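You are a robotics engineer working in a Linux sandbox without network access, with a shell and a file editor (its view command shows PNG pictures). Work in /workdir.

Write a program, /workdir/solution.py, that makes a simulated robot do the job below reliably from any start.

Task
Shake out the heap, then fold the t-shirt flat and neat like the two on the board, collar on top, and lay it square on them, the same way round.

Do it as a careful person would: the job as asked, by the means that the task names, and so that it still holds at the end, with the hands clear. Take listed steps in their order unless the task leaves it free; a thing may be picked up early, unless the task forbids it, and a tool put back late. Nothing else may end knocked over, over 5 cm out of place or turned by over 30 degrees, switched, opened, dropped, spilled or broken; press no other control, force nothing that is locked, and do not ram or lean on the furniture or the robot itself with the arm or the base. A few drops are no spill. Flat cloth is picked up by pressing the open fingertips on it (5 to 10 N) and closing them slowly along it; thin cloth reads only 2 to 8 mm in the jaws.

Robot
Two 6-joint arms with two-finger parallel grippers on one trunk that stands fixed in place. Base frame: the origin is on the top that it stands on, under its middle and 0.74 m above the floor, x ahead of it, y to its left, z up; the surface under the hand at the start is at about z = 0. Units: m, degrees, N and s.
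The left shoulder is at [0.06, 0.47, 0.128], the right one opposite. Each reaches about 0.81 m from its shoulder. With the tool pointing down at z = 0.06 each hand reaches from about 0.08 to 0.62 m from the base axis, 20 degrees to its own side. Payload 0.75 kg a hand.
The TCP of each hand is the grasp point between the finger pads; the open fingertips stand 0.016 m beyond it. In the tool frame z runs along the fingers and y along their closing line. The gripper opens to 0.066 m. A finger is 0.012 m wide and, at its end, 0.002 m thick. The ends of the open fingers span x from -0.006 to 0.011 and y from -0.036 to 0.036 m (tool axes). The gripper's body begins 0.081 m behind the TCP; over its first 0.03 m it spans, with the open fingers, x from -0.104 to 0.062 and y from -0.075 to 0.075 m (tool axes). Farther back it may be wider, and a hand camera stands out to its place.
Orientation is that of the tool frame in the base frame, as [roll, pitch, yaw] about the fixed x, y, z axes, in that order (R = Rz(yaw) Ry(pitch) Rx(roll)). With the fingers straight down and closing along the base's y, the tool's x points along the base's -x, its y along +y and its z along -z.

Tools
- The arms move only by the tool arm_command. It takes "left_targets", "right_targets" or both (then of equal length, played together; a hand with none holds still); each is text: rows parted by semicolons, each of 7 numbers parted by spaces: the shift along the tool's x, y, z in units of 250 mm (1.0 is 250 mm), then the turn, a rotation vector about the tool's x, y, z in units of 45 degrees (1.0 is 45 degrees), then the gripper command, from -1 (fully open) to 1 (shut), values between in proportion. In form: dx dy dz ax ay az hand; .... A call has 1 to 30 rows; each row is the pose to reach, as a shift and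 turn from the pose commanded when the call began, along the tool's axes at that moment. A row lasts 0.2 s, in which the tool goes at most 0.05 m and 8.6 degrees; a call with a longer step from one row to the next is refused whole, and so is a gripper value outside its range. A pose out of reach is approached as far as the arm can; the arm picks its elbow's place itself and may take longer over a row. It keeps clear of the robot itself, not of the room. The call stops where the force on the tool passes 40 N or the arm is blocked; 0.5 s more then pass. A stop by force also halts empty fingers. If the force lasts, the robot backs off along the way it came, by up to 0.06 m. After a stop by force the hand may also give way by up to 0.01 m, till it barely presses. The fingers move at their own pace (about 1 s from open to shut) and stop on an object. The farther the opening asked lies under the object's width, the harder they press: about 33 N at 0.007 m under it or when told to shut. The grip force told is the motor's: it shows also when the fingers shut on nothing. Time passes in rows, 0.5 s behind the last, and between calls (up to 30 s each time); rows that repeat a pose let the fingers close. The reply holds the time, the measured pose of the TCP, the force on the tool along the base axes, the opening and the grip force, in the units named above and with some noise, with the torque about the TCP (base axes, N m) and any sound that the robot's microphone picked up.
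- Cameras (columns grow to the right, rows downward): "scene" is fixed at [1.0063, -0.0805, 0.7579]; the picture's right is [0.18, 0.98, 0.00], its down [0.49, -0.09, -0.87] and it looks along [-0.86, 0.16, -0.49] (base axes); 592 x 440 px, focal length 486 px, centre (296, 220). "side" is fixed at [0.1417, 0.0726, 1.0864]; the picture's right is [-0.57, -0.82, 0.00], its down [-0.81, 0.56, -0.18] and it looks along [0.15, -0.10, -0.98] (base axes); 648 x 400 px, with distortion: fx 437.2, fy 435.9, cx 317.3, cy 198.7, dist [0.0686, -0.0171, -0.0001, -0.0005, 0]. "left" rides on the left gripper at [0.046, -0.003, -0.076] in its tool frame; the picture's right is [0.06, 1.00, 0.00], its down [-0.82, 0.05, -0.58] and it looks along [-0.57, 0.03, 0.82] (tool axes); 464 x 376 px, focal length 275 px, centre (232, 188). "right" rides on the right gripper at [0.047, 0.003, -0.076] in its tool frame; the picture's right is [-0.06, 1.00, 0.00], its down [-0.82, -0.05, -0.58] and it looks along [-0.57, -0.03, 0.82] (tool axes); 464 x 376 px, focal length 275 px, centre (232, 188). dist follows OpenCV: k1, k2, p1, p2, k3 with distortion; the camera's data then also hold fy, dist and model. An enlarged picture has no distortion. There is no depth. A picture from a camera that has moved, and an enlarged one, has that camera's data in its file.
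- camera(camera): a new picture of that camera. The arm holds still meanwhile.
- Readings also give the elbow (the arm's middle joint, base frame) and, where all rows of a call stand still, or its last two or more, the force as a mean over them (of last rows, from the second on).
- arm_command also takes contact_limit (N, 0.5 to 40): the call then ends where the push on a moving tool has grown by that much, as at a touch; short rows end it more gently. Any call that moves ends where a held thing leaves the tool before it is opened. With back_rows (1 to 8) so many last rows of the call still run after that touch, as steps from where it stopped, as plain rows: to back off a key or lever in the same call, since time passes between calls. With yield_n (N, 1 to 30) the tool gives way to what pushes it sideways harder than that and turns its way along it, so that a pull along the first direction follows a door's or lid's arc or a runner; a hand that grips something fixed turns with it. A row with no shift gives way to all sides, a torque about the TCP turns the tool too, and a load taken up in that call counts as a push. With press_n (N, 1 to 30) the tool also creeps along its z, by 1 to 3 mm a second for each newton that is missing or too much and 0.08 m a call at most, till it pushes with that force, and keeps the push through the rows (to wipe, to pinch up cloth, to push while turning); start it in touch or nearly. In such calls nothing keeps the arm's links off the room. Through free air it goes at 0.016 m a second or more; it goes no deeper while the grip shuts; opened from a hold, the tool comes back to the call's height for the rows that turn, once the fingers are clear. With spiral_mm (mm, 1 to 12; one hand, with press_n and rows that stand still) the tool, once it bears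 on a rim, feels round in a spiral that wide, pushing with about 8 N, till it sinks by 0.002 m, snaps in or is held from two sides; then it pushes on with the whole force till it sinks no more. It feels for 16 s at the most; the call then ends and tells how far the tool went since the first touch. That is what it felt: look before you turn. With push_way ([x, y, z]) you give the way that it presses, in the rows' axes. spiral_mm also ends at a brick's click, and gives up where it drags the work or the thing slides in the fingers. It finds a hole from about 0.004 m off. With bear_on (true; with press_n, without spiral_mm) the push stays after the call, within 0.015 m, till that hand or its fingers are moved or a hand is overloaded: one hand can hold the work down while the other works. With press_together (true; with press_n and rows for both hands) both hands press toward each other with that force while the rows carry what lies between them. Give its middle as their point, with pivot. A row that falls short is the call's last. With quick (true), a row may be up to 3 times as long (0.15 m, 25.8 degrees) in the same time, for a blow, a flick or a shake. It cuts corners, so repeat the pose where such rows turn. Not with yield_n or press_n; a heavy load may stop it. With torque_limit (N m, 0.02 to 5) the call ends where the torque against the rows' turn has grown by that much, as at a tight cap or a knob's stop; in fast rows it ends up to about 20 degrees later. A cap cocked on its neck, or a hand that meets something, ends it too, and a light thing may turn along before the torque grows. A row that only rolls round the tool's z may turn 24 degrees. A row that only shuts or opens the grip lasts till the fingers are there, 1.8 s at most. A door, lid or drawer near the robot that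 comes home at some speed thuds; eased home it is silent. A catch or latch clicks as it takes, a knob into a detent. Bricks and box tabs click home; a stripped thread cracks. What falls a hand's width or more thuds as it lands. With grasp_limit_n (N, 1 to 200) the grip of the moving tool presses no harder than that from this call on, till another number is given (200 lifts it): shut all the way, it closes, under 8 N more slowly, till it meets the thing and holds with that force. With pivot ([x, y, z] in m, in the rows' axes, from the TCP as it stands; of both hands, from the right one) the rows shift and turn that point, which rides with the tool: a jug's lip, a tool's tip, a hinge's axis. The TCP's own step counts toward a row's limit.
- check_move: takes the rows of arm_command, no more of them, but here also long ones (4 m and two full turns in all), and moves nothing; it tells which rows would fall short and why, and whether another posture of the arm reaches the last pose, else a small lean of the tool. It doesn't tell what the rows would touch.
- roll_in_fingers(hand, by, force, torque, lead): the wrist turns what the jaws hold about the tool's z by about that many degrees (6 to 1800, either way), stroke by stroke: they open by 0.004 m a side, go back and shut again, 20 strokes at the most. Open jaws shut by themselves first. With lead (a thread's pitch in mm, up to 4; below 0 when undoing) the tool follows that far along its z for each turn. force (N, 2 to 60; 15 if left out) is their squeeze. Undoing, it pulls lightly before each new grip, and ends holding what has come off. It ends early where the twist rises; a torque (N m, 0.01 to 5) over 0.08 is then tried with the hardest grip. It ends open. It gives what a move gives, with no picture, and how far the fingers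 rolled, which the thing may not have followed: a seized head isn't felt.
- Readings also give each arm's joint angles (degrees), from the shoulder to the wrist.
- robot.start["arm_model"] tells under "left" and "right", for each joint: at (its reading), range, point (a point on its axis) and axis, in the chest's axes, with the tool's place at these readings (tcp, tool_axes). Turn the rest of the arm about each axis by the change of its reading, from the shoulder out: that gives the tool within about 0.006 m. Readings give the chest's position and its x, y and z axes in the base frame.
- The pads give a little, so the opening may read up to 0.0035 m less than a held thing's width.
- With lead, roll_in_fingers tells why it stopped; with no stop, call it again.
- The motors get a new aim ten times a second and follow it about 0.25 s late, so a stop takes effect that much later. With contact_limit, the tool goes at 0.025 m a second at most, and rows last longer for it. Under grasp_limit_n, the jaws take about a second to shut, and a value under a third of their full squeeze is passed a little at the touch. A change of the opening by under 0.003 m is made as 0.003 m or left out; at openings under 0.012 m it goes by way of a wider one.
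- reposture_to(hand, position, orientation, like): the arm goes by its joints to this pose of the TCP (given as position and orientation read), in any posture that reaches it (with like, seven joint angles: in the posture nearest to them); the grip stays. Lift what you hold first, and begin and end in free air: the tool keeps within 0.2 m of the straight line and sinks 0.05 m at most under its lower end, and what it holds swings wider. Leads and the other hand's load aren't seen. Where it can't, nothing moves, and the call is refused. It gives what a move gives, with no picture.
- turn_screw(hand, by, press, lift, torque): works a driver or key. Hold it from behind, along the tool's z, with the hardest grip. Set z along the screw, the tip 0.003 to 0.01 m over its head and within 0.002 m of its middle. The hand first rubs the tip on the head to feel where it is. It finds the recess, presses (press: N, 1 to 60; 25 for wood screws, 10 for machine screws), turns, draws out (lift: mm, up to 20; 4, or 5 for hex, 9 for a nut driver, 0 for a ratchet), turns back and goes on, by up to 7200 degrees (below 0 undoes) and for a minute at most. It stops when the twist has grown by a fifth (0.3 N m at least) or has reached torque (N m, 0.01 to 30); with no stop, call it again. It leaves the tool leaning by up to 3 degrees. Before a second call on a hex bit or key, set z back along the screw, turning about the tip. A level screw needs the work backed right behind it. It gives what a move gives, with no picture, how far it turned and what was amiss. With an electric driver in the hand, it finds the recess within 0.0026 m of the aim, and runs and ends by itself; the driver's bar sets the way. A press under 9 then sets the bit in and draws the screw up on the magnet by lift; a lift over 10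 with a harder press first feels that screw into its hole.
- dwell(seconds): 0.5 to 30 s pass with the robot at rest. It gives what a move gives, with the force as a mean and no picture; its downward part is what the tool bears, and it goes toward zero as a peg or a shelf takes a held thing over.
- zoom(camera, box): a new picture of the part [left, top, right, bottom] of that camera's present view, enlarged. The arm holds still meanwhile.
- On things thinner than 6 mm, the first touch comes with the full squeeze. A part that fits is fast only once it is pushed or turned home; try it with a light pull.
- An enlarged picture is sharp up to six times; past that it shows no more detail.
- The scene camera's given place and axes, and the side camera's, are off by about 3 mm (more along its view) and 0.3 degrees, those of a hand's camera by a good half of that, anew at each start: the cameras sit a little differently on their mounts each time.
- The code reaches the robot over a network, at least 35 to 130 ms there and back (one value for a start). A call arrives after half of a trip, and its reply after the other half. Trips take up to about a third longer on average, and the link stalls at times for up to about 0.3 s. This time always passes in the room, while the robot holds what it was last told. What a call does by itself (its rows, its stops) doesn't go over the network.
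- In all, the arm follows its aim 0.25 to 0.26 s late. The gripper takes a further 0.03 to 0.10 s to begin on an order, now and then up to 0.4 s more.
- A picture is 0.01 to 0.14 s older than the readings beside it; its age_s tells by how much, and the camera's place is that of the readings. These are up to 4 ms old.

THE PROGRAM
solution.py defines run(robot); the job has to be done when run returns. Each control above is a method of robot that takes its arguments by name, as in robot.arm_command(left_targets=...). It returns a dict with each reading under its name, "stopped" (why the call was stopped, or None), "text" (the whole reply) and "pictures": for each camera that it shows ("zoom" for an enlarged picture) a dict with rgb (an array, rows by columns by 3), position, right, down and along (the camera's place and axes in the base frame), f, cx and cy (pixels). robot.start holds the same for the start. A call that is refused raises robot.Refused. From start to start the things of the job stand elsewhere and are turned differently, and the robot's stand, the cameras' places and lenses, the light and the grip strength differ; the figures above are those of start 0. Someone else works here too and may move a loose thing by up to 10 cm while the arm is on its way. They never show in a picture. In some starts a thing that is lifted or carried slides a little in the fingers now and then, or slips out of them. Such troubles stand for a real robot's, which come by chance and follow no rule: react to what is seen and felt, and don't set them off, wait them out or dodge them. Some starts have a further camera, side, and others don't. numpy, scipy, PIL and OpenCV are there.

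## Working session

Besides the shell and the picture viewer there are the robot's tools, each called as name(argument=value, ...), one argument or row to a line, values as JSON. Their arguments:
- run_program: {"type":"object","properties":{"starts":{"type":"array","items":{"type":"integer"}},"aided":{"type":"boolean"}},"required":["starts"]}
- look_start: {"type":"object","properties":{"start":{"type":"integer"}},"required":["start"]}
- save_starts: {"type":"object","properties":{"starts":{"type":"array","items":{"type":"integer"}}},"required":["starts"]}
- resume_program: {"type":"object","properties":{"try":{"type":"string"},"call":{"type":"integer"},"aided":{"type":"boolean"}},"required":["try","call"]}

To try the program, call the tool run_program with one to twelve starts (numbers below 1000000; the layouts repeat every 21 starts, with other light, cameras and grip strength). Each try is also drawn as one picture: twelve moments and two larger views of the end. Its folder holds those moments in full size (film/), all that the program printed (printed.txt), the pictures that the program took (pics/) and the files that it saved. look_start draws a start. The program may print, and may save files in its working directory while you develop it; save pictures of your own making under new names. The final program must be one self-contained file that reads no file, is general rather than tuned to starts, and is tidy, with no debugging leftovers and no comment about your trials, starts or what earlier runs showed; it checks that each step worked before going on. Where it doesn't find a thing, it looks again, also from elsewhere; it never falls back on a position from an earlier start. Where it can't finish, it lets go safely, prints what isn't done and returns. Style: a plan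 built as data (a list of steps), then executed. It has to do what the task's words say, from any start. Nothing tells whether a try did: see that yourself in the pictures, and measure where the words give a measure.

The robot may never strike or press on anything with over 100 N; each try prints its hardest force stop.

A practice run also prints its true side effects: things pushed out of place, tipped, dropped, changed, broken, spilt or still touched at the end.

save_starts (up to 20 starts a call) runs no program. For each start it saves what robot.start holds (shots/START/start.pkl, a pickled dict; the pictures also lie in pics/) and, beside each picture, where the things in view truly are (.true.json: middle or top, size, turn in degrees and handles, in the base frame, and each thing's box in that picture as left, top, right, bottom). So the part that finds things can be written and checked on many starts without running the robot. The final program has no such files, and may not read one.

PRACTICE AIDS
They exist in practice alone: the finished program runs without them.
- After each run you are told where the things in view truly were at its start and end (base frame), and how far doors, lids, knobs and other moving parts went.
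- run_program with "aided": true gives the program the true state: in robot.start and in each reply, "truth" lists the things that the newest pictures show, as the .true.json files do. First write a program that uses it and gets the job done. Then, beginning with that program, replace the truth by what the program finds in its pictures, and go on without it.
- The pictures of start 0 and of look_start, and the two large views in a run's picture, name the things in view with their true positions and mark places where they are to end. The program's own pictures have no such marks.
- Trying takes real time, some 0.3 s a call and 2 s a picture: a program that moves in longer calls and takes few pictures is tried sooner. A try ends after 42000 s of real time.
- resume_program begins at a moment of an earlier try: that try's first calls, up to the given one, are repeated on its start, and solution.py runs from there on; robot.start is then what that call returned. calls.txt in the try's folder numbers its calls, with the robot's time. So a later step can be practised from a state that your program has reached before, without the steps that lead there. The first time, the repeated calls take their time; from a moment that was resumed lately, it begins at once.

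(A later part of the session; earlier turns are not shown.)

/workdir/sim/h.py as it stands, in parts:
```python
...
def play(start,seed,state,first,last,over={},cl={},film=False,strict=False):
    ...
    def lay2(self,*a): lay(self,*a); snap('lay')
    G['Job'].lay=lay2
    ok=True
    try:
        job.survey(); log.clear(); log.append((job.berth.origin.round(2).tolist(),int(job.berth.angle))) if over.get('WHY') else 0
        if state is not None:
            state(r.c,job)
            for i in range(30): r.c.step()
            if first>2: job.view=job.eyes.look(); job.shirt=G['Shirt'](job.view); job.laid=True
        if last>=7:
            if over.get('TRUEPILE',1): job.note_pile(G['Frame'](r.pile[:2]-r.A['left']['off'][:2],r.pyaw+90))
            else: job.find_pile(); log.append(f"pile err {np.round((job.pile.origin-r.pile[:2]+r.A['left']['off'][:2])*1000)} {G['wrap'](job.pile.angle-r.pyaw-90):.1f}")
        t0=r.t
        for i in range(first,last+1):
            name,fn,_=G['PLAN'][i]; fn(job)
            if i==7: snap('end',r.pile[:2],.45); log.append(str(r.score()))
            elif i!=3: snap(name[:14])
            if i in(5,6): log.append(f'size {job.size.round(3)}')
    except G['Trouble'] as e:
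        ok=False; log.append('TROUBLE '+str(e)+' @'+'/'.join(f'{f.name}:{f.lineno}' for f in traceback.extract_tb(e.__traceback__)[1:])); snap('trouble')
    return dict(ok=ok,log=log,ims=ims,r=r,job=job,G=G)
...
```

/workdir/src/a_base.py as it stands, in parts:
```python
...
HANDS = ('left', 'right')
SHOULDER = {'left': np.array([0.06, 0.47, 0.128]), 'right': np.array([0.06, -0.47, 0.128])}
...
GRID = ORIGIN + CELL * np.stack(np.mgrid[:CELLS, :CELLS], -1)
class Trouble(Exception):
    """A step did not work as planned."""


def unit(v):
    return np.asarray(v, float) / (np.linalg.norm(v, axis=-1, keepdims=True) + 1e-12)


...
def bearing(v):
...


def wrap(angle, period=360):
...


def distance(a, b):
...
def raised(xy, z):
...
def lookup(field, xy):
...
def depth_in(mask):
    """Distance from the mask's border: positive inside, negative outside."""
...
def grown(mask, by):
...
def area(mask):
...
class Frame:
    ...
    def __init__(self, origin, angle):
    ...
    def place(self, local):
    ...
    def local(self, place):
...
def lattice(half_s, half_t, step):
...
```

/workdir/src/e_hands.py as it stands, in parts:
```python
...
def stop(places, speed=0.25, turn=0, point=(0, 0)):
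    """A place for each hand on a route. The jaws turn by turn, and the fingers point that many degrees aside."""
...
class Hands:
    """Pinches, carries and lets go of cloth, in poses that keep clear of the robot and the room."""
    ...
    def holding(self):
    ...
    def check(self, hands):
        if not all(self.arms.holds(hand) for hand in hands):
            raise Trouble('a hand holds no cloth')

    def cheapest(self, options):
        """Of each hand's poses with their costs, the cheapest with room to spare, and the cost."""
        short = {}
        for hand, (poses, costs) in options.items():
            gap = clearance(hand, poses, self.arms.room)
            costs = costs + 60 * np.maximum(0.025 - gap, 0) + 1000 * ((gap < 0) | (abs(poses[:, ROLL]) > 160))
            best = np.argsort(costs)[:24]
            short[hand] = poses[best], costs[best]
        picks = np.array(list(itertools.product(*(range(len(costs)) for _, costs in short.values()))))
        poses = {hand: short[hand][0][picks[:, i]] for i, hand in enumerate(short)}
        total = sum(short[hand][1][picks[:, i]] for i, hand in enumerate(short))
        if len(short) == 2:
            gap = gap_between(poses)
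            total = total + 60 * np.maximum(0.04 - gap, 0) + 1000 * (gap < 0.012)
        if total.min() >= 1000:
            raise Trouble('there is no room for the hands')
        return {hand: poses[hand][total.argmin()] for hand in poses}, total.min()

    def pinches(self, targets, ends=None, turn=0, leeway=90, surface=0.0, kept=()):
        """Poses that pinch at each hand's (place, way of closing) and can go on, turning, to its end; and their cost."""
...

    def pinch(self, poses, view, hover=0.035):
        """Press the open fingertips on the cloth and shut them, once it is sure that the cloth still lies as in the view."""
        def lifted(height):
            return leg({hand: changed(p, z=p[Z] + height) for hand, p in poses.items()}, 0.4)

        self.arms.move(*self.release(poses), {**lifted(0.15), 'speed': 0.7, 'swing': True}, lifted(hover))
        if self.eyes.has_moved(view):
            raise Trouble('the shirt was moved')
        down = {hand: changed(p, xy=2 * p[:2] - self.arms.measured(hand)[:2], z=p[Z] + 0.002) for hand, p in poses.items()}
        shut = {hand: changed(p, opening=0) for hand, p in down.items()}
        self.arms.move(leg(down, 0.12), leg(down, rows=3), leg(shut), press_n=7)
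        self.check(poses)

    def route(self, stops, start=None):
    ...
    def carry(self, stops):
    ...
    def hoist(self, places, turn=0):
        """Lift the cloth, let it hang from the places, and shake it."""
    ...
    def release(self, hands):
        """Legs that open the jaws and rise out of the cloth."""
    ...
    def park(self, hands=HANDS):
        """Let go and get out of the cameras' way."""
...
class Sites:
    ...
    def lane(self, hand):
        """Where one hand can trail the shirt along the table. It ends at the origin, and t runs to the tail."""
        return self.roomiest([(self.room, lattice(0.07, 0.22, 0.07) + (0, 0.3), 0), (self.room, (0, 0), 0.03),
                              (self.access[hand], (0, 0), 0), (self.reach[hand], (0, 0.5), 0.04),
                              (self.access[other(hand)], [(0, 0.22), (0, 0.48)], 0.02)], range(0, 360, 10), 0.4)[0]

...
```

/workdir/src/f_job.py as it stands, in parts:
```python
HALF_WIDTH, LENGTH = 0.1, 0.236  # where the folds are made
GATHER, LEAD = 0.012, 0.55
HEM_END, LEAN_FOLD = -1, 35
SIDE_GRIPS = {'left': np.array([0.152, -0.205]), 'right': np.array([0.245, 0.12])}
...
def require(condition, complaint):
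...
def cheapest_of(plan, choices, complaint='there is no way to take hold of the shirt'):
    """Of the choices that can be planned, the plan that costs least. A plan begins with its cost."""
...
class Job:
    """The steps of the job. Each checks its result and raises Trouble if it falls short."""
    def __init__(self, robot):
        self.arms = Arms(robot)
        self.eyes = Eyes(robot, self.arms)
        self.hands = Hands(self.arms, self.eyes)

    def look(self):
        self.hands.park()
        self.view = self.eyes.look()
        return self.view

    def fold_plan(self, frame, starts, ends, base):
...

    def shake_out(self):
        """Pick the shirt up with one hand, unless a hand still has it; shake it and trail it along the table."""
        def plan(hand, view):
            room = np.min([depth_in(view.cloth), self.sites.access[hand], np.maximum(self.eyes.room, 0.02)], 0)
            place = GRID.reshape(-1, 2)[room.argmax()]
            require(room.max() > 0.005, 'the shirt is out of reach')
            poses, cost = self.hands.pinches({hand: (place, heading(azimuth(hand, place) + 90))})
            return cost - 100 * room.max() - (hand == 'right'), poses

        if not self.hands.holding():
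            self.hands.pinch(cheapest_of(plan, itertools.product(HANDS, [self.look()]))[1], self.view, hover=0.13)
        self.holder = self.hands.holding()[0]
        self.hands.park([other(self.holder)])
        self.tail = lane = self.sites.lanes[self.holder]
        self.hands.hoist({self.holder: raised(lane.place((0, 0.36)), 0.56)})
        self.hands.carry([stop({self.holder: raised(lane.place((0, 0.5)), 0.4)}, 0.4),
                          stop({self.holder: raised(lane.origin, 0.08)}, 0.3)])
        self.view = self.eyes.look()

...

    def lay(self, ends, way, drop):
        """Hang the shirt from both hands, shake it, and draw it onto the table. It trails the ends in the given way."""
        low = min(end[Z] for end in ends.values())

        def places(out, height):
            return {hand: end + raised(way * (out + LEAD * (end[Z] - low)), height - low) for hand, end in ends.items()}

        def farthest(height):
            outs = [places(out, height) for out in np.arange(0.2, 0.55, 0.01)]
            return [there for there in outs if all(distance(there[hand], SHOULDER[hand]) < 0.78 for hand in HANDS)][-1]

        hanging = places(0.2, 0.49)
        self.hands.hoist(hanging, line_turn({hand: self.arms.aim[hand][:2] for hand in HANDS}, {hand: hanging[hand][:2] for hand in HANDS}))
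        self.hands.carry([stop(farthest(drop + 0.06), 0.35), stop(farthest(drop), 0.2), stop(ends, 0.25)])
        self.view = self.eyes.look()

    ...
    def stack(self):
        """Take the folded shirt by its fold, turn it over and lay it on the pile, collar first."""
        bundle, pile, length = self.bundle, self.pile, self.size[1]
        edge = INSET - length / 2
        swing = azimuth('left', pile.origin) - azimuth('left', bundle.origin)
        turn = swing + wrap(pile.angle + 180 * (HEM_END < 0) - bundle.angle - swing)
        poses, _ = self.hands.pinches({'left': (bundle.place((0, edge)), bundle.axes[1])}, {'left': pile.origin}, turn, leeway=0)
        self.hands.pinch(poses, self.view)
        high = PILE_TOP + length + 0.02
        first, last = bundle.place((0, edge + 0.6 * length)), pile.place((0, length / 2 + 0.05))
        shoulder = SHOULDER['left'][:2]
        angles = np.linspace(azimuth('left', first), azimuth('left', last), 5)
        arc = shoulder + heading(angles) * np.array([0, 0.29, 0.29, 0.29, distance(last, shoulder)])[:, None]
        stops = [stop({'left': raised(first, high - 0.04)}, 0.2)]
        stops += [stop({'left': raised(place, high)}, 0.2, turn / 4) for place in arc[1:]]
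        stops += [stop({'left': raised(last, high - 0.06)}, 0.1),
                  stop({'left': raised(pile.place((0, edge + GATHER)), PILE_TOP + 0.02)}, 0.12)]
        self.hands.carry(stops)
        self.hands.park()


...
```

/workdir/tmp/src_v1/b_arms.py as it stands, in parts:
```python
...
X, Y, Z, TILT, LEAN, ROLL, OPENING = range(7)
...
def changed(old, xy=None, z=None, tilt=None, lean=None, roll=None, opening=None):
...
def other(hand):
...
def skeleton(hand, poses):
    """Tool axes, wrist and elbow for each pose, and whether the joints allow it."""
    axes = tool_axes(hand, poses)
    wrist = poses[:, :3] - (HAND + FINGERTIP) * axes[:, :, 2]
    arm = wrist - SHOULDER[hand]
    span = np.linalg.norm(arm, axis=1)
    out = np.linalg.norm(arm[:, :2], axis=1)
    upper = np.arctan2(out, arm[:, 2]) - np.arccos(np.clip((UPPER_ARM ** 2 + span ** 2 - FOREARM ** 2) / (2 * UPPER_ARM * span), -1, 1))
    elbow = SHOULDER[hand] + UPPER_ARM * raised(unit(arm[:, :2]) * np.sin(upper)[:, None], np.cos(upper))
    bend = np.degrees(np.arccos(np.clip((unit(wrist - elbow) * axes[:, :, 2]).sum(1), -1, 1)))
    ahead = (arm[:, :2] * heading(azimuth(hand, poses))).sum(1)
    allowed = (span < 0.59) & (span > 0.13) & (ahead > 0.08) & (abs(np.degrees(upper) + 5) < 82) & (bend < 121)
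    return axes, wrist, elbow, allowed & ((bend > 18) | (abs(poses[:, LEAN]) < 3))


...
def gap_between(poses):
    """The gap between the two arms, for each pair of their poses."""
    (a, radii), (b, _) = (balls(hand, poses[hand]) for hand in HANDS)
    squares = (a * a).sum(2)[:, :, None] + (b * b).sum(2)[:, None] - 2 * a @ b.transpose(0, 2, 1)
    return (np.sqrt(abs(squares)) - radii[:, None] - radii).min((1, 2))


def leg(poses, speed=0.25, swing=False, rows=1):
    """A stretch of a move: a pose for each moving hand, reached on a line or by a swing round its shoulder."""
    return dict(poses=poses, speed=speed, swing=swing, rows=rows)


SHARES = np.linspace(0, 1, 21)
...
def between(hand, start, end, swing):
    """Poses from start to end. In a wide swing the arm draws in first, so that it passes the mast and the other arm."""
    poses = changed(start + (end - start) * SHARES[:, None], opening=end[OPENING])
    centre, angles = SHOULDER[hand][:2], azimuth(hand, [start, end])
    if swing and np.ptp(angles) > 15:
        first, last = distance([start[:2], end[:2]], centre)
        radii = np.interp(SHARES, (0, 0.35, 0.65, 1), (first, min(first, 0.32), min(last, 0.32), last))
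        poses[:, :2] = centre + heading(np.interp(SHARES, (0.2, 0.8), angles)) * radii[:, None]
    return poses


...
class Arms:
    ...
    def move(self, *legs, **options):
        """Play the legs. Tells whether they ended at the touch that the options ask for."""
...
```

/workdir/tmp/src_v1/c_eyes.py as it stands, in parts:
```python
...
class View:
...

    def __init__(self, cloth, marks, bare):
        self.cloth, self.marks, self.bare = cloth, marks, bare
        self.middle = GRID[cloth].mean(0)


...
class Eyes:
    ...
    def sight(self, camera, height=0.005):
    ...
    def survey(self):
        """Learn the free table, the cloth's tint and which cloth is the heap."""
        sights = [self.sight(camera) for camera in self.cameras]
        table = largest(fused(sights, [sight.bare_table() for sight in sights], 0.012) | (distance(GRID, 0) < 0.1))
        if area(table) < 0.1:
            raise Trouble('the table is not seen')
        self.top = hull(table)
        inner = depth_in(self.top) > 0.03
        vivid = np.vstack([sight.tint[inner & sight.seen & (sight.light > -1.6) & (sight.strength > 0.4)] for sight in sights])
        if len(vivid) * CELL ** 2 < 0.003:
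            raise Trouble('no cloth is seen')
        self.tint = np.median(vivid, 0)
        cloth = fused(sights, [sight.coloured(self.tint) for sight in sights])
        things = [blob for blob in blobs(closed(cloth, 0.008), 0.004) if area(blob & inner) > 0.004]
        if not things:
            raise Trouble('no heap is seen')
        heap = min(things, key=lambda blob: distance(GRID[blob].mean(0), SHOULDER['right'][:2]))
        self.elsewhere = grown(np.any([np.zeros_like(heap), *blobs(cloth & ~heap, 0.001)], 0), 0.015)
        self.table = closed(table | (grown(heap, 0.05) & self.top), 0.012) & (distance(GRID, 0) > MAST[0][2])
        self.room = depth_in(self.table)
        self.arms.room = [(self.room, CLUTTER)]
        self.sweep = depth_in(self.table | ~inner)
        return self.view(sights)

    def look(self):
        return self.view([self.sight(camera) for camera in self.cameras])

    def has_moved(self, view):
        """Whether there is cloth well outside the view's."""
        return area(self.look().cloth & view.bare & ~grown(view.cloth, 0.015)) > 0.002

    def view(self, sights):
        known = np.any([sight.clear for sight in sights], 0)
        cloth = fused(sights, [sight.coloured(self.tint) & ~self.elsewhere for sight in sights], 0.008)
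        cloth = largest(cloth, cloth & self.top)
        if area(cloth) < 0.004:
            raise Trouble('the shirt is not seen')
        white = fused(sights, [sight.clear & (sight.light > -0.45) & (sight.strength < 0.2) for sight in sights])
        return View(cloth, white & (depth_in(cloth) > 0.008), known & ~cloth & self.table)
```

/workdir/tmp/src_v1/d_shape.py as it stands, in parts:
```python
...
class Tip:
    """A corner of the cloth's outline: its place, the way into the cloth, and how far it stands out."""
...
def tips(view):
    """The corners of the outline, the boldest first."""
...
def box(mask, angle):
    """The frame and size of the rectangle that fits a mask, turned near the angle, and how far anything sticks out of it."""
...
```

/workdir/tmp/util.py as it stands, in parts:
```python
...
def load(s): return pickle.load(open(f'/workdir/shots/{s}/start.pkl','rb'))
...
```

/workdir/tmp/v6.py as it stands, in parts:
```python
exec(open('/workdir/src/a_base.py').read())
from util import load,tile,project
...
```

View /workdir/tmp/o.png

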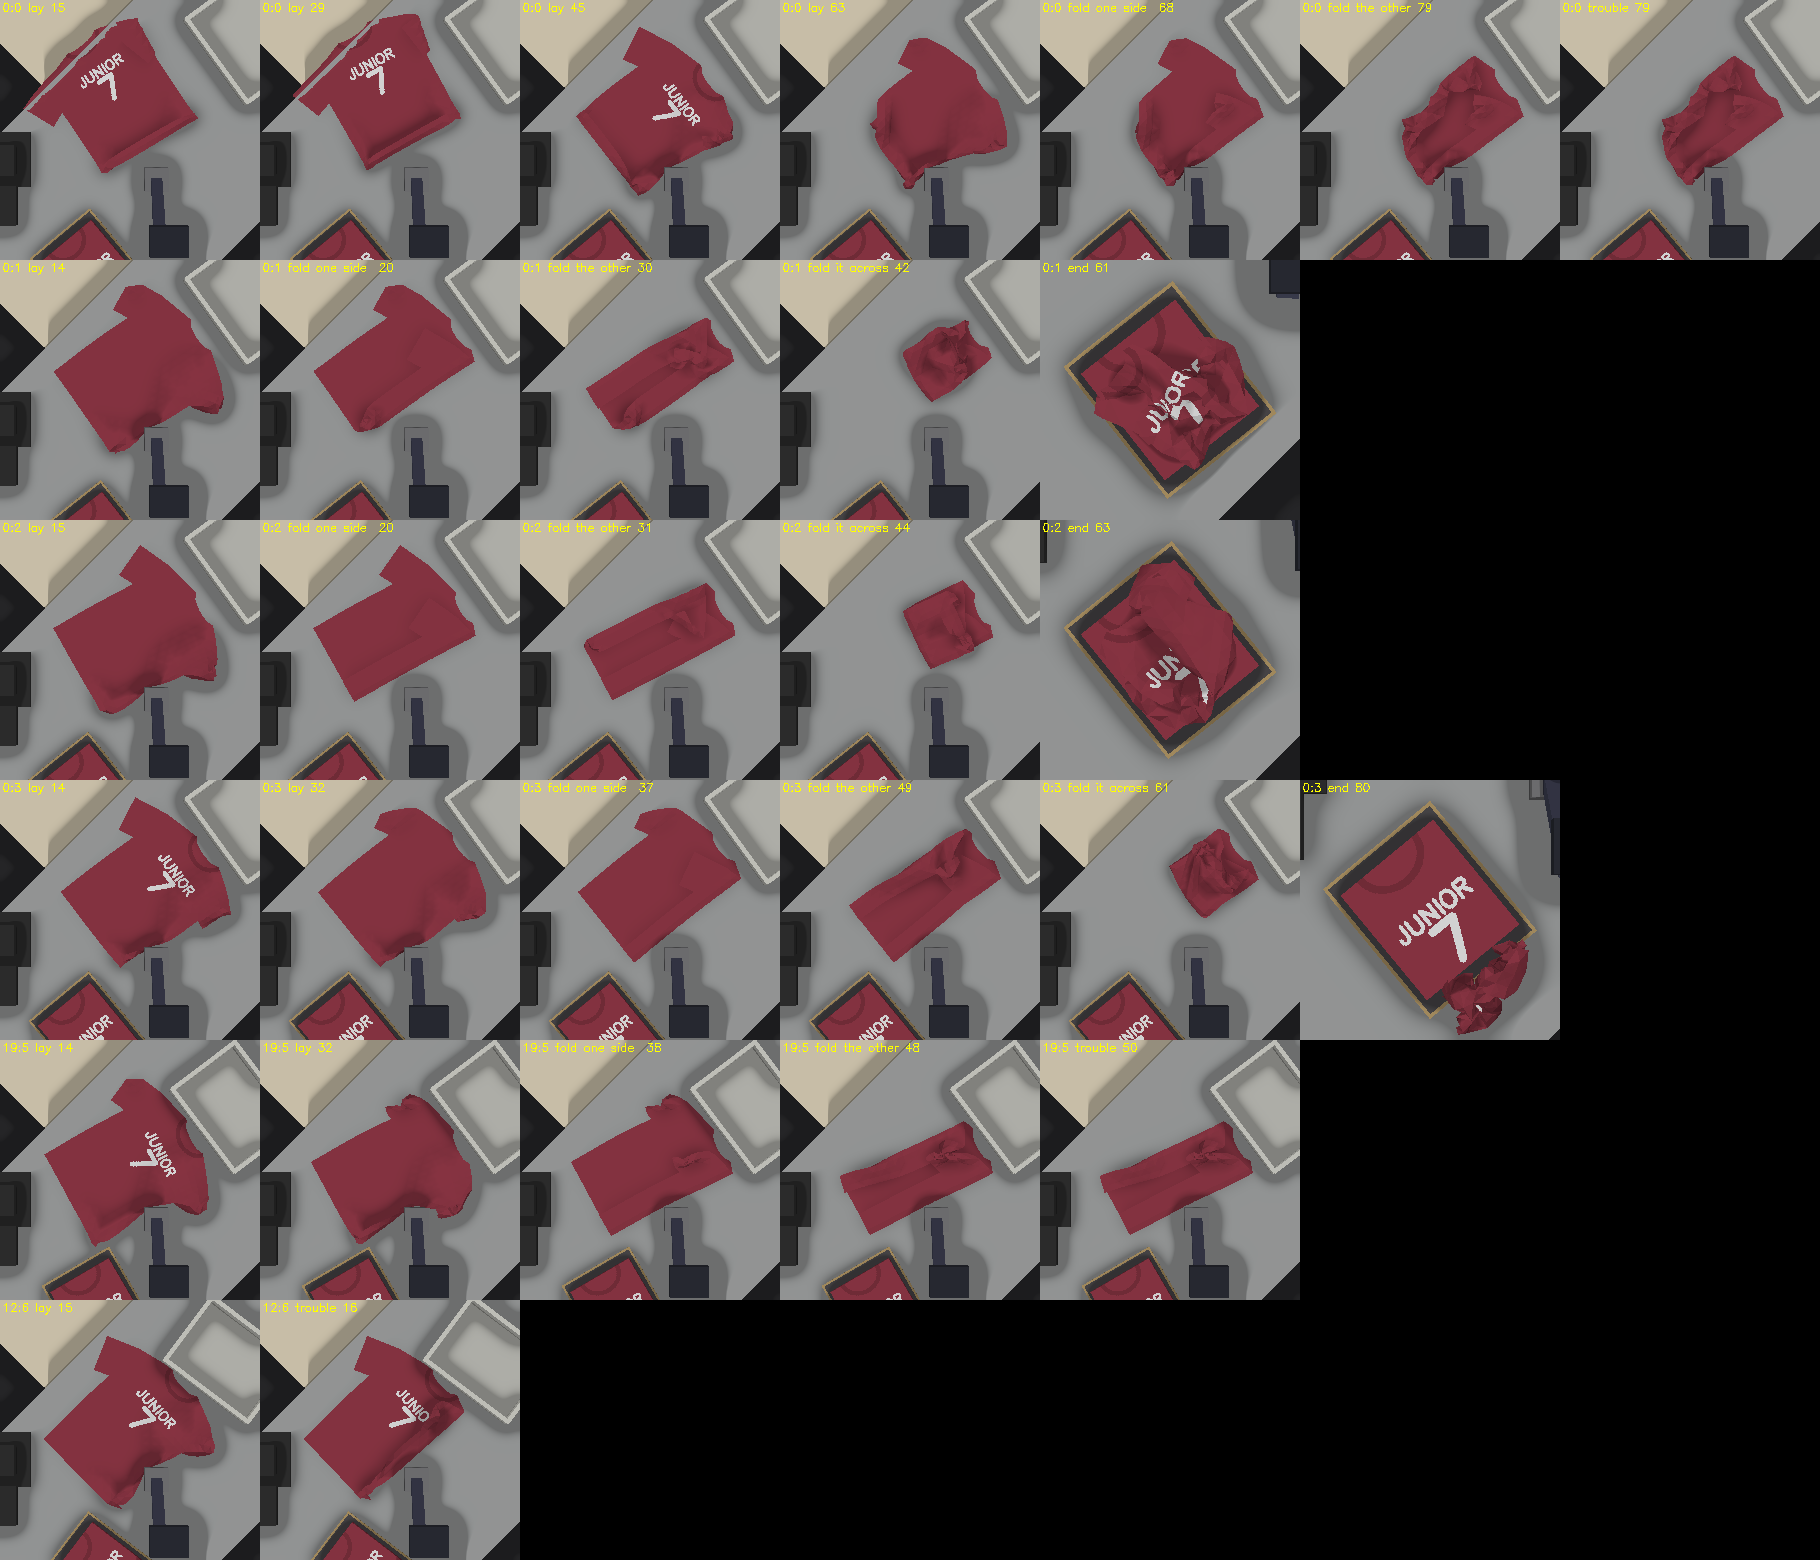

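```bash
cd /workdir; python - <<'E'
s=open('src/b_arms.py').read()
s=s.replace('''    return axes, wrist, elbow, allowed & ((bend > 18) | (abs(poses[:, LEAN]) < 3))
''','''    twist = abs(poses[:, LEAN] / np.tan(np.radians(bend.clip(1))))
    return axes, wrist, elbow, allowed & (twist < 70) & (abs(poses[:, ROLL]) + twist < 165)
''')
s=s.replace('''    """Poses from start to end. In a wide swing the arm draws in first, so that it passes the mast and the other arm."""''',
'''    """Poses from start to end that bend round the mast. In a wide swing the arm draws in first, to pass the other arm."""''')
s=s.replace('''radii[:, None]
    return poses


def eased''','''radii[:, None]
    aside = poses[:, :2] - np.column_stack([np.interp(poses[:, Z], (0.08, 0.58), (0, MAST[1][1][0])), 0 * SHARES])
    gaps = distance(aside, 0)
    poses[:, :2] += unit(aside) * np.maximum(min(gaps[0], gaps[-1], 0.14) - gaps, 0)[:, None]
    return poses


def eased''')
open('src/b_arms.py','w').write(s)
s=open('src/e_hands.py').read()
s=s.replace("1000 * ((gap < 0) | (abs(poses[:, ROLL]) > 160))","1000 * (gap < 0)")
open('src/e_hands.py','w').write(s)
E
cd sim; time python h.py 2 3 heap 0:0 1:1 2:2 5:3 19:5 12:6 7:4 18:7 WHY=0
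```

```text
0:0 t=14 awake=9 calls=13 wall=41 ['TROUBLE there is no way to take hold of the shirt @spread:154/regrip:121/co2:31/cheapest_of:19/soft:23/require:10'] []
1:1 t=14 awake=9 calls=13 wall=16 ['TROUBLE there is no way to take hold of the shirt @spread:154/regrip:121/co2:31/cheapest_of:19/soft:23/require:10'] []
2:2 t=13 awake=8 calls=13 wall=35 ['TROUBLE there is no way to take hold of the shirt @spread:154/regrip:121/co2:31/cheapest_of:19/soft:23/require:10'] []
5:3 t=13 awake=8 calls=13 wall=42 ['TROUBLE there is no way to take hold of the shirt @spread:154/regrip:121/co2:31/cheapest_of:19/soft:23/require:10'] []
19:5 t=25 awake=20 calls=21 wall=14 ['TROUBLE there is no way to take hold of the shirt @spread:154/regrip:121/co2:31/cheapest_of:19/soft:23/require:10'] []
12:6 t=14 awake=8 calls=13 wall=22 ['TROUBLE there is no way to take hold of the shirt @spread:154/regrip:121/co2:31/cheapest_of:19/soft:23/require:10'] []
7:4 t=26 awake=22 calls=22 wall=25 ['TROUBLE there is no way to take hold of the shirt @spread:154/regrip:121/co2:31/cheapest_of:19/soft:23/require:10'] []
18:7 t=14 awake=9 calls=13 wall=40 ['TROUBLE there is no way to take hold of the shirt @spread:154/regrip:121/co2:31/cheapest_of:19/soft:23/require:10'] []
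real	2m6.050s
user	3m51.709s
sys	0m0.552s
```

View /workdir/tmp/o.png

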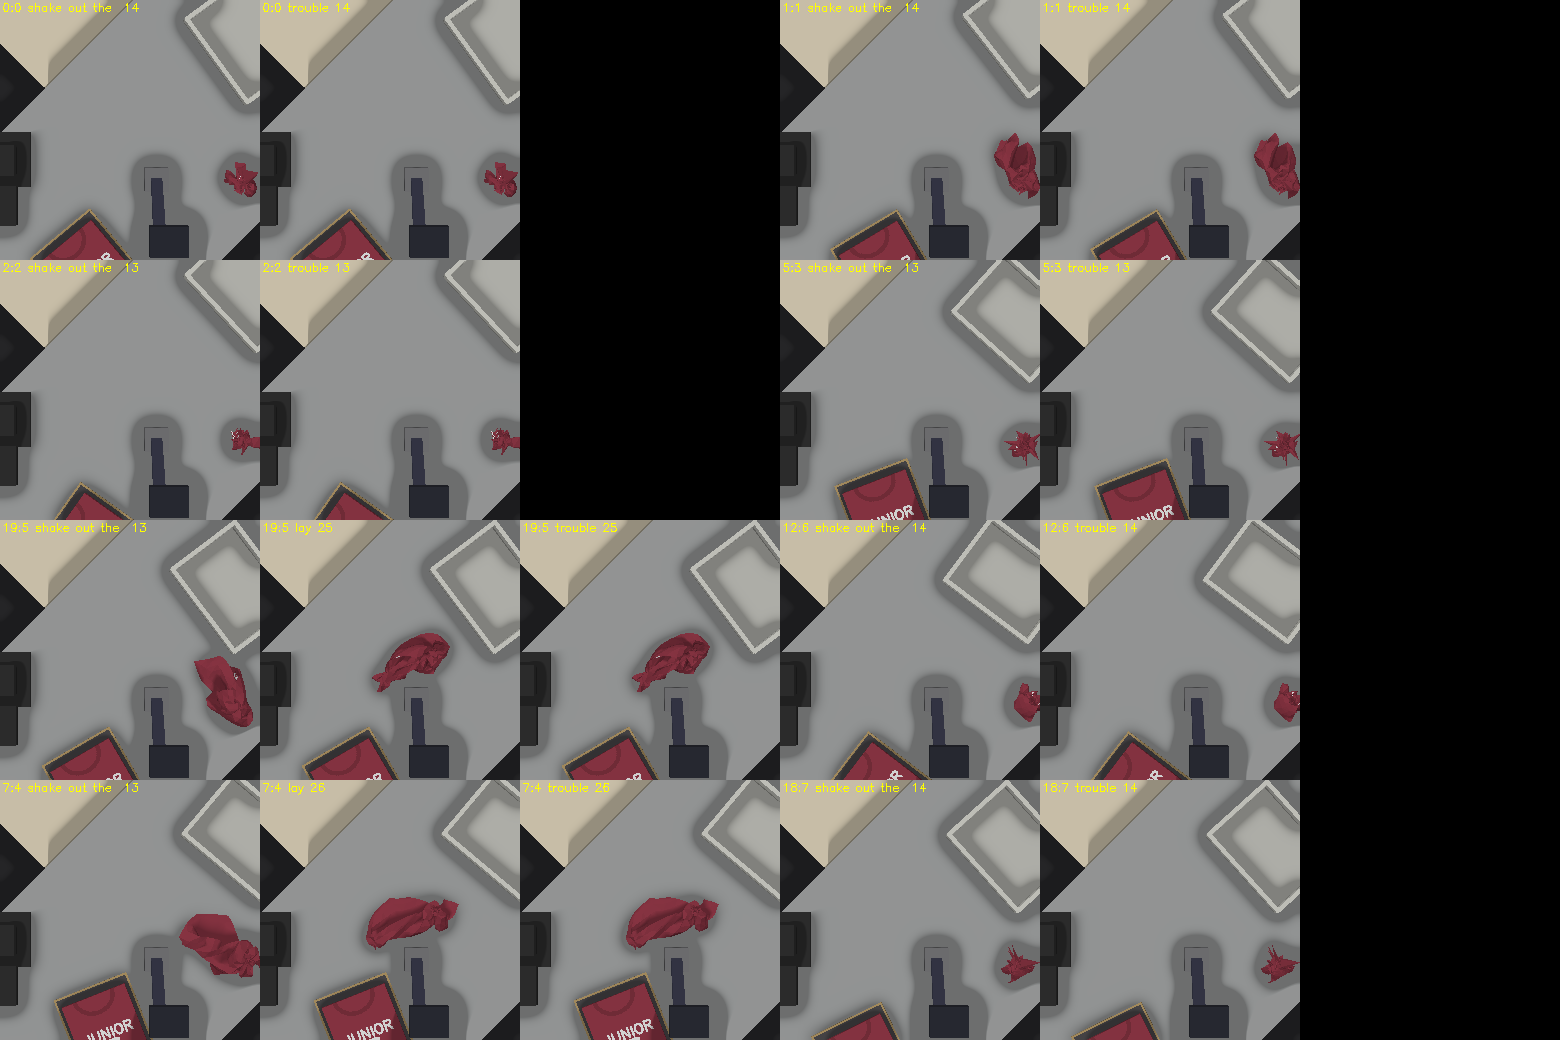

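```bash
cd /workdir; python - <<'E'
s=open('src/c_eyes.py').read()
s=s.replace('''    def __init__(self, cloth, marks, bare):
        self.cloth, self.marks, self.bare = cloth, marks, bare''','''    def __init__(self, cloth, marks, bare, height):
        self.cloth, self.marks, self.bare, self.height = cloth, marks, bare, height''')
s=s.replace('''        return self.view(sights)

    def look(self):
        return self.view([self.sight(camera) for camera in self.cameras])

    def has_moved(self, view):
        """Whether there is cloth well outside the view's."""
        return area(self.look().cloth & view.bare & ~grown(view.cloth, 0.015)) > 0.002

    def view(self, sights):
''','''
    def has_moved(self, view):
        """Whether there is cloth well outside the view's."""
        return area(self.look(view.height).cloth & view.bare & ~grown(view.cloth, 0.015)) > 0.002

    def look(self, height=0.005):
        sights = [self.sight(camera, height) for camera in self.cameras]
''')
s=s.replace("known & ~cloth & self.table)","known & ~cloth & self.table, height)")
open('src/c_eyes.py','w').write(s)

s=open('src/a_base.py').read()
s=s.replace('''    """A step did not work as planned."""
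''','''    """A step did not work as planned."""


class Miss(Trouble):
    """A step did not get hold of the shirt, and can simply be begun again."""
''')
open('src/a_base.py','w').write(s)

s=open('src/e_hands.py').read()
s=s.replace("def pinch(self, poses, view, hover=0.035):","def pinch(self, poses, view):")
s=s.replace('''        def lifted(height):
            return leg({hand: changed(p, z=p[Z] + height) for hand, p in poses.items()}, 0.4)

        self.arms.move(*self.release(poses), {**lifted(0.15), 'speed': 0.7, 'swing': True}, lifted(hover))
        if self.eyes.has_moved(view):
            raise Trouble('the shirt was moved')''','''        high, low = ({hand: changed(p, z=p[Z] + height) for hand, p in poses.items()} for height in (0.15, 0.035))
        self.arms.move(*self.release(poses), leg(high, 0.7, swing=True), leg(low, 0.4))
        if self.eyes.has_moved(view):
            raise Miss('the shirt was moved')''')
s=s.replace('''press_n=7)
        self.check(poses)''','''press_n=7)
        if set(poses) - set(self.holding()):
            raise Miss('a pinch caught no cloth')''')
s=s.replace("raise Trouble('a hand holds no cloth')","raise Trouble('the cloth slipped out')")
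s=s.replace('''[(self.room, lattice(0.07, 0.22, 0.07) + (0, 0.3), 0), (self.room, (0, 0), 0.03),
                              (self.access[hand], (0, 0), 0), (self.reach[hand], (0, 0.5), 0.04),
                              (self.access[other(hand)], [(0, 0.22), (0, 0.48)], 0.02)]''','''[(self.room, lattice(0.07, 0.18, 0.07) + (0, 0.28), 0), (self.room, [(0, 0), (0, 0.52)], 0.03),
                              (self.access[hand], (0, 0), 0), (self.reach[hand], (0, 0.45), 0.02),
                              (self.access[other(hand)], lattice(0.05, 0.15, 0.05) + (0, 0.33), 0)]''')
open('src/e_hands.py','w').write(s)

s=open('src/f_job.py').read()
s=s.replace('''        self.hands = Hands(self.arms, self.eyes)

    def look(self):
        self.hands.park()
        self.view = self.eyes.look()
''','''        self.hands = Hands(self.arms, self.eyes)
        self.tried = []

    def look(self, height=0.005):
        self.hands.park()
        self.view = self.eyes.look(height)
''')
a=s.index('    def shake_out'); b=s.index('    def lay(')
s=s[:a]+'''    def pick_up(self):
        """Take a heap by its top. Take a shirt that lies lower, or a heap that was missed, by a corner."""
        def plan(hand, tip, surface):
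            poses, cost = self.hands.pinches({hand: (tip.grip, tip.inward)}, surface=surface)
            tries = sum(distance(place, tip.grip) < 0.04 for place in self.tried)
            return cost / 10 - tip.boldness + tries + distance(tip.grip, SHOULDER[hand][:2]), poses, tip

        if len(self.tried) % 3 == 0 and area(self.look(HEAP_TOP / 2).cloth) < HEAP_AREA:
            top = GRID.reshape(-1, 2)[depth_in(self.view.cloth).argmax()]
            choices = itertools.product(HANDS, [Tip(top, (0, 0))], [HEAP_TOP])
        else:
            choices = itertools.product(HANDS, tips(self.look()), [0])
        _, poses, tip = cheapest_of(plan, choices)
        self.tried.append(tip.grip)
        self.hands.pinch(poses, self.view)

    def shake_out(self):
        """Pick the shirt up, unless it still hangs from a hand; shake it and trail it along the table."""
        if not any(self.arms.aim[hand][Z] > 0.12 for hand in self.hands.holding()):
            self.pick_up()
        self.holder = self.hands.holding()[0]
        self.hands.park([other(self.holder)])
        self.tail = lane = self.sites.lanes[self.holder]
        self.hands.hoist({self.holder: raised(lane.place((0, 0.33)), 0.56)})
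        self.hands.carry([stop({self.holder: raised(lane.place((0, 0.45)), 0.42)}, 0.4),
                          stop({self.holder: raised(lane.origin, 0.07)}, 0.3)])
        self.view = self.eyes.look()

    def regrip(self):
        """Take the corner that trails farthest, at best with the hand whose grip is the older."""
        def plan(kept, tip):
            free, held, far = other(kept), self.arms.aim[kept][:2], self.tail.local(tip.place)[1]
            require(far > 0.08 and distance(tip.grip, held) > 0.15 and lookup(self.eyes.room, tip.grip) > 0, 'no corner trails')
            turn = wrap(125 - bearing(tip.grip - held) + 180 * (free == 'right'))
            poses, cost = self.hands.pinches({free: (tip.grip, tip.inward)}, turn=turn, kept=[kept])
            return cost / 20 - tip.boldness - 2 * far + 0.6 * (kept != self.holder), free, poses

        _, self.holder, poses = cheapest_of(plan, itertools.product(self.hands.holding(), tips(self.view)))
        self.hands.pinch(poses, self.view)

'''+s[b:]
s=s.replace("GATHER, LEAD = 0.012, 0.55","GATHER, LEAD = 0.012, 0.55\nHEAP_TOP, HEAP_AREA = 0.09, 0.05")
s=s.replace('''        bundle, pile, length = self.bundle, self.pile, self.size[1]
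''','''        pile, (bundle, (_, length), _) = self.pile, box(self.look().cloth, self.bundle.angle)
''')
a=s.index('PLAN = ')
s=s[:a]+'''# The steps: what each does, how, and the step to go back to if it goes wrong.
PLAN = [('look the table over', Job.survey, 0),
        ('shake out the heap', Job.shake_out, 1),
        ('spread the shirt', Job.spread, 1),
        ('fold one side in', Job.fold_first_side, 1),
        ('fold the other side in', Job.fold_second_side, 1),
        ('fold the shirt across', Job.fold_across, 1),
        ('find the pile', Job.find_pile, 6),
        ('lay the shirt on the pile', Job.stack, 1)]
SETBACKS = 14


def run(robot):
    job, index, setbacks = Job(robot), 0, 0
    while index < len(PLAN) and setbacks <= SETBACKS:
        name, step, fallback = PLAN[index]
        try:
            step(job)
            index += 1
        except Trouble as trouble:
            print(f'Could not {name}: {trouble}.')
            setbacks += 1
            if not isinstance(trouble, Miss) or step is Job.spread:
                index = fallback
    with contextlib.suppress(Trouble):
        job.hands.park()
    print('Not done: ' + ', '.join(name for name, *_ in PLAN[index:]) + '.' if index < len(PLAN) else 'Done.')
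'''
open('src/f_job.py','w').write(s)
s=open('src/d_shape.py').read()
open('src/d_shape.py','w').write(s)

s=open('sim/h.py').read()
s=s.replace("if first>2:","if first>1:").replace("if i==7: snap","if i==6: continue\n            if i==7: snap").replace("elif i!=3:","elif i!=2:").replace("if i in(5,6):","if i in(4,5):")
s=s.replace("name,fn,_=G['PLAN'][i]; fn(job)","name,fn,_=G['PLAN'][i]\n            if i!=6: fn(job)")
open('sim/h.py','w').write(s)
E
grep -n "Tip(top" src/f_job.py; cd sim; time python h.py 1 2 heap 0:0 1:1 2:2 5:3 19:5 12:6 7:4 18:7 WHY=0
```

```text
102:            choices = itertools.product(HANDS, [Tip(top, (0, 0))], [HEAP_TOP])
0:0 t=6 awake=0 calls=9 wall=3 ['TROUBLE a pinch caught no cloth @shake_out:112/pick_up:107/pinch:68'] []
1:1 t=6 awake=0 calls=9 wall=3 ['TROUBLE a pinch caught no cloth @shake_out:112/pick_up:107/pinch:68'] []
2:2 t=6 awake=0 calls=9 wall=4 ['TROUBLE a pinch caught no cloth @shake_out:112/pick_up:107/pinch:68'] []
5:3 t=6 awake=0 calls=9 wall=3 ['TROUBLE a pinch caught no cloth @shake_out:112/pick_up:107/pinch:68'] []
19:5 t=6 awake=0 calls=9 wall=3 ['TROUBLE a pinch caught no cloth @shake_out:112/pick_up:107/pinch:68'] []
12:6 t=6 awake=0 calls=9 wall=3 ['TROUBLE a pinch caught no cloth @shake_out:112/pick_up:107/pinch:68'] []
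7:4 t=6 awake=0 calls=9 wall=3 ['TROUBLE a pinch caught no cloth @shake_out:112/pick_up:107/pinch:68'] []
18:7 t=6 awake=0 calls=9 wall=3 ['TROUBLE a pinch caught no cloth @shake_out:112/pick_up:107/pinch:68'] []
real	0m13.670s
user	0m26.187s
sys	0m0.379s
```

```bash
cd /workdir/sim; python -c "
import numpy as np,glob
print([round(float(np.load(f)[:,2].max()),3) for f in glob.glob('heaps1/*')])"; time python h.py 1 2 heap 0:0 1:1 2:2 5:3 19:5 12:6 7:4 18:7 WHY=0 HEAP_TOP=0.04
```

```text
[0.057, 0.068, 0.085, 0.059, 0.09, 0.055, 0.08, 0.076, 0.066, 0.068]
0:0 t=40 awake=35 calls=32 wall=15 ['TROUBLE the shirt was moved @spread:163/regrip:131/pinch:63'] []
1:1 t=44 awake=39 calls=34 wall=39 ['TROUBLE a pinch caught no cloth @spread:163/regrip:131/pinch:68'] []
2:2 t=30 awake=25 calls=25 wall=11 ['TROUBLE there is no room for the hands @spread:164/draw_out:156/lay2:43/lay:145/hoist:99/route:83/ch2:37/cheapest:42'] []
5:3 t=75 awake=70 calls=54 wall=28 ['TROUBLE the shirt does not open @spread:166'] []
19:5 t=17 awake=13 calls=17 wall=7 ['TROUBLE there is no room for the hands @spread:164/draw_out:156/lay2:43/lay:145/hoist:99/route:83/ch2:37/cheapest:42'] []
12:6 t=6 awake=0 calls=9 wall=3 ['TROUBLE a pinch caught no cloth @shake_out:112/pick_up:107/pinch:68'] []
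7:4 t=52 awake=48 calls=41 wall=17 ['TROUBLE the shirt was moved @spread:163/regrip:131/pinch:63'] []
18:7 t=54 awake=49 calls=41 wall=19 ['TROUBLE the shirt was moved @spread:163/regrip:131/pinch:63'] []
real	1m13.433s
user	2m17.492s
sys	0m0.479s
```

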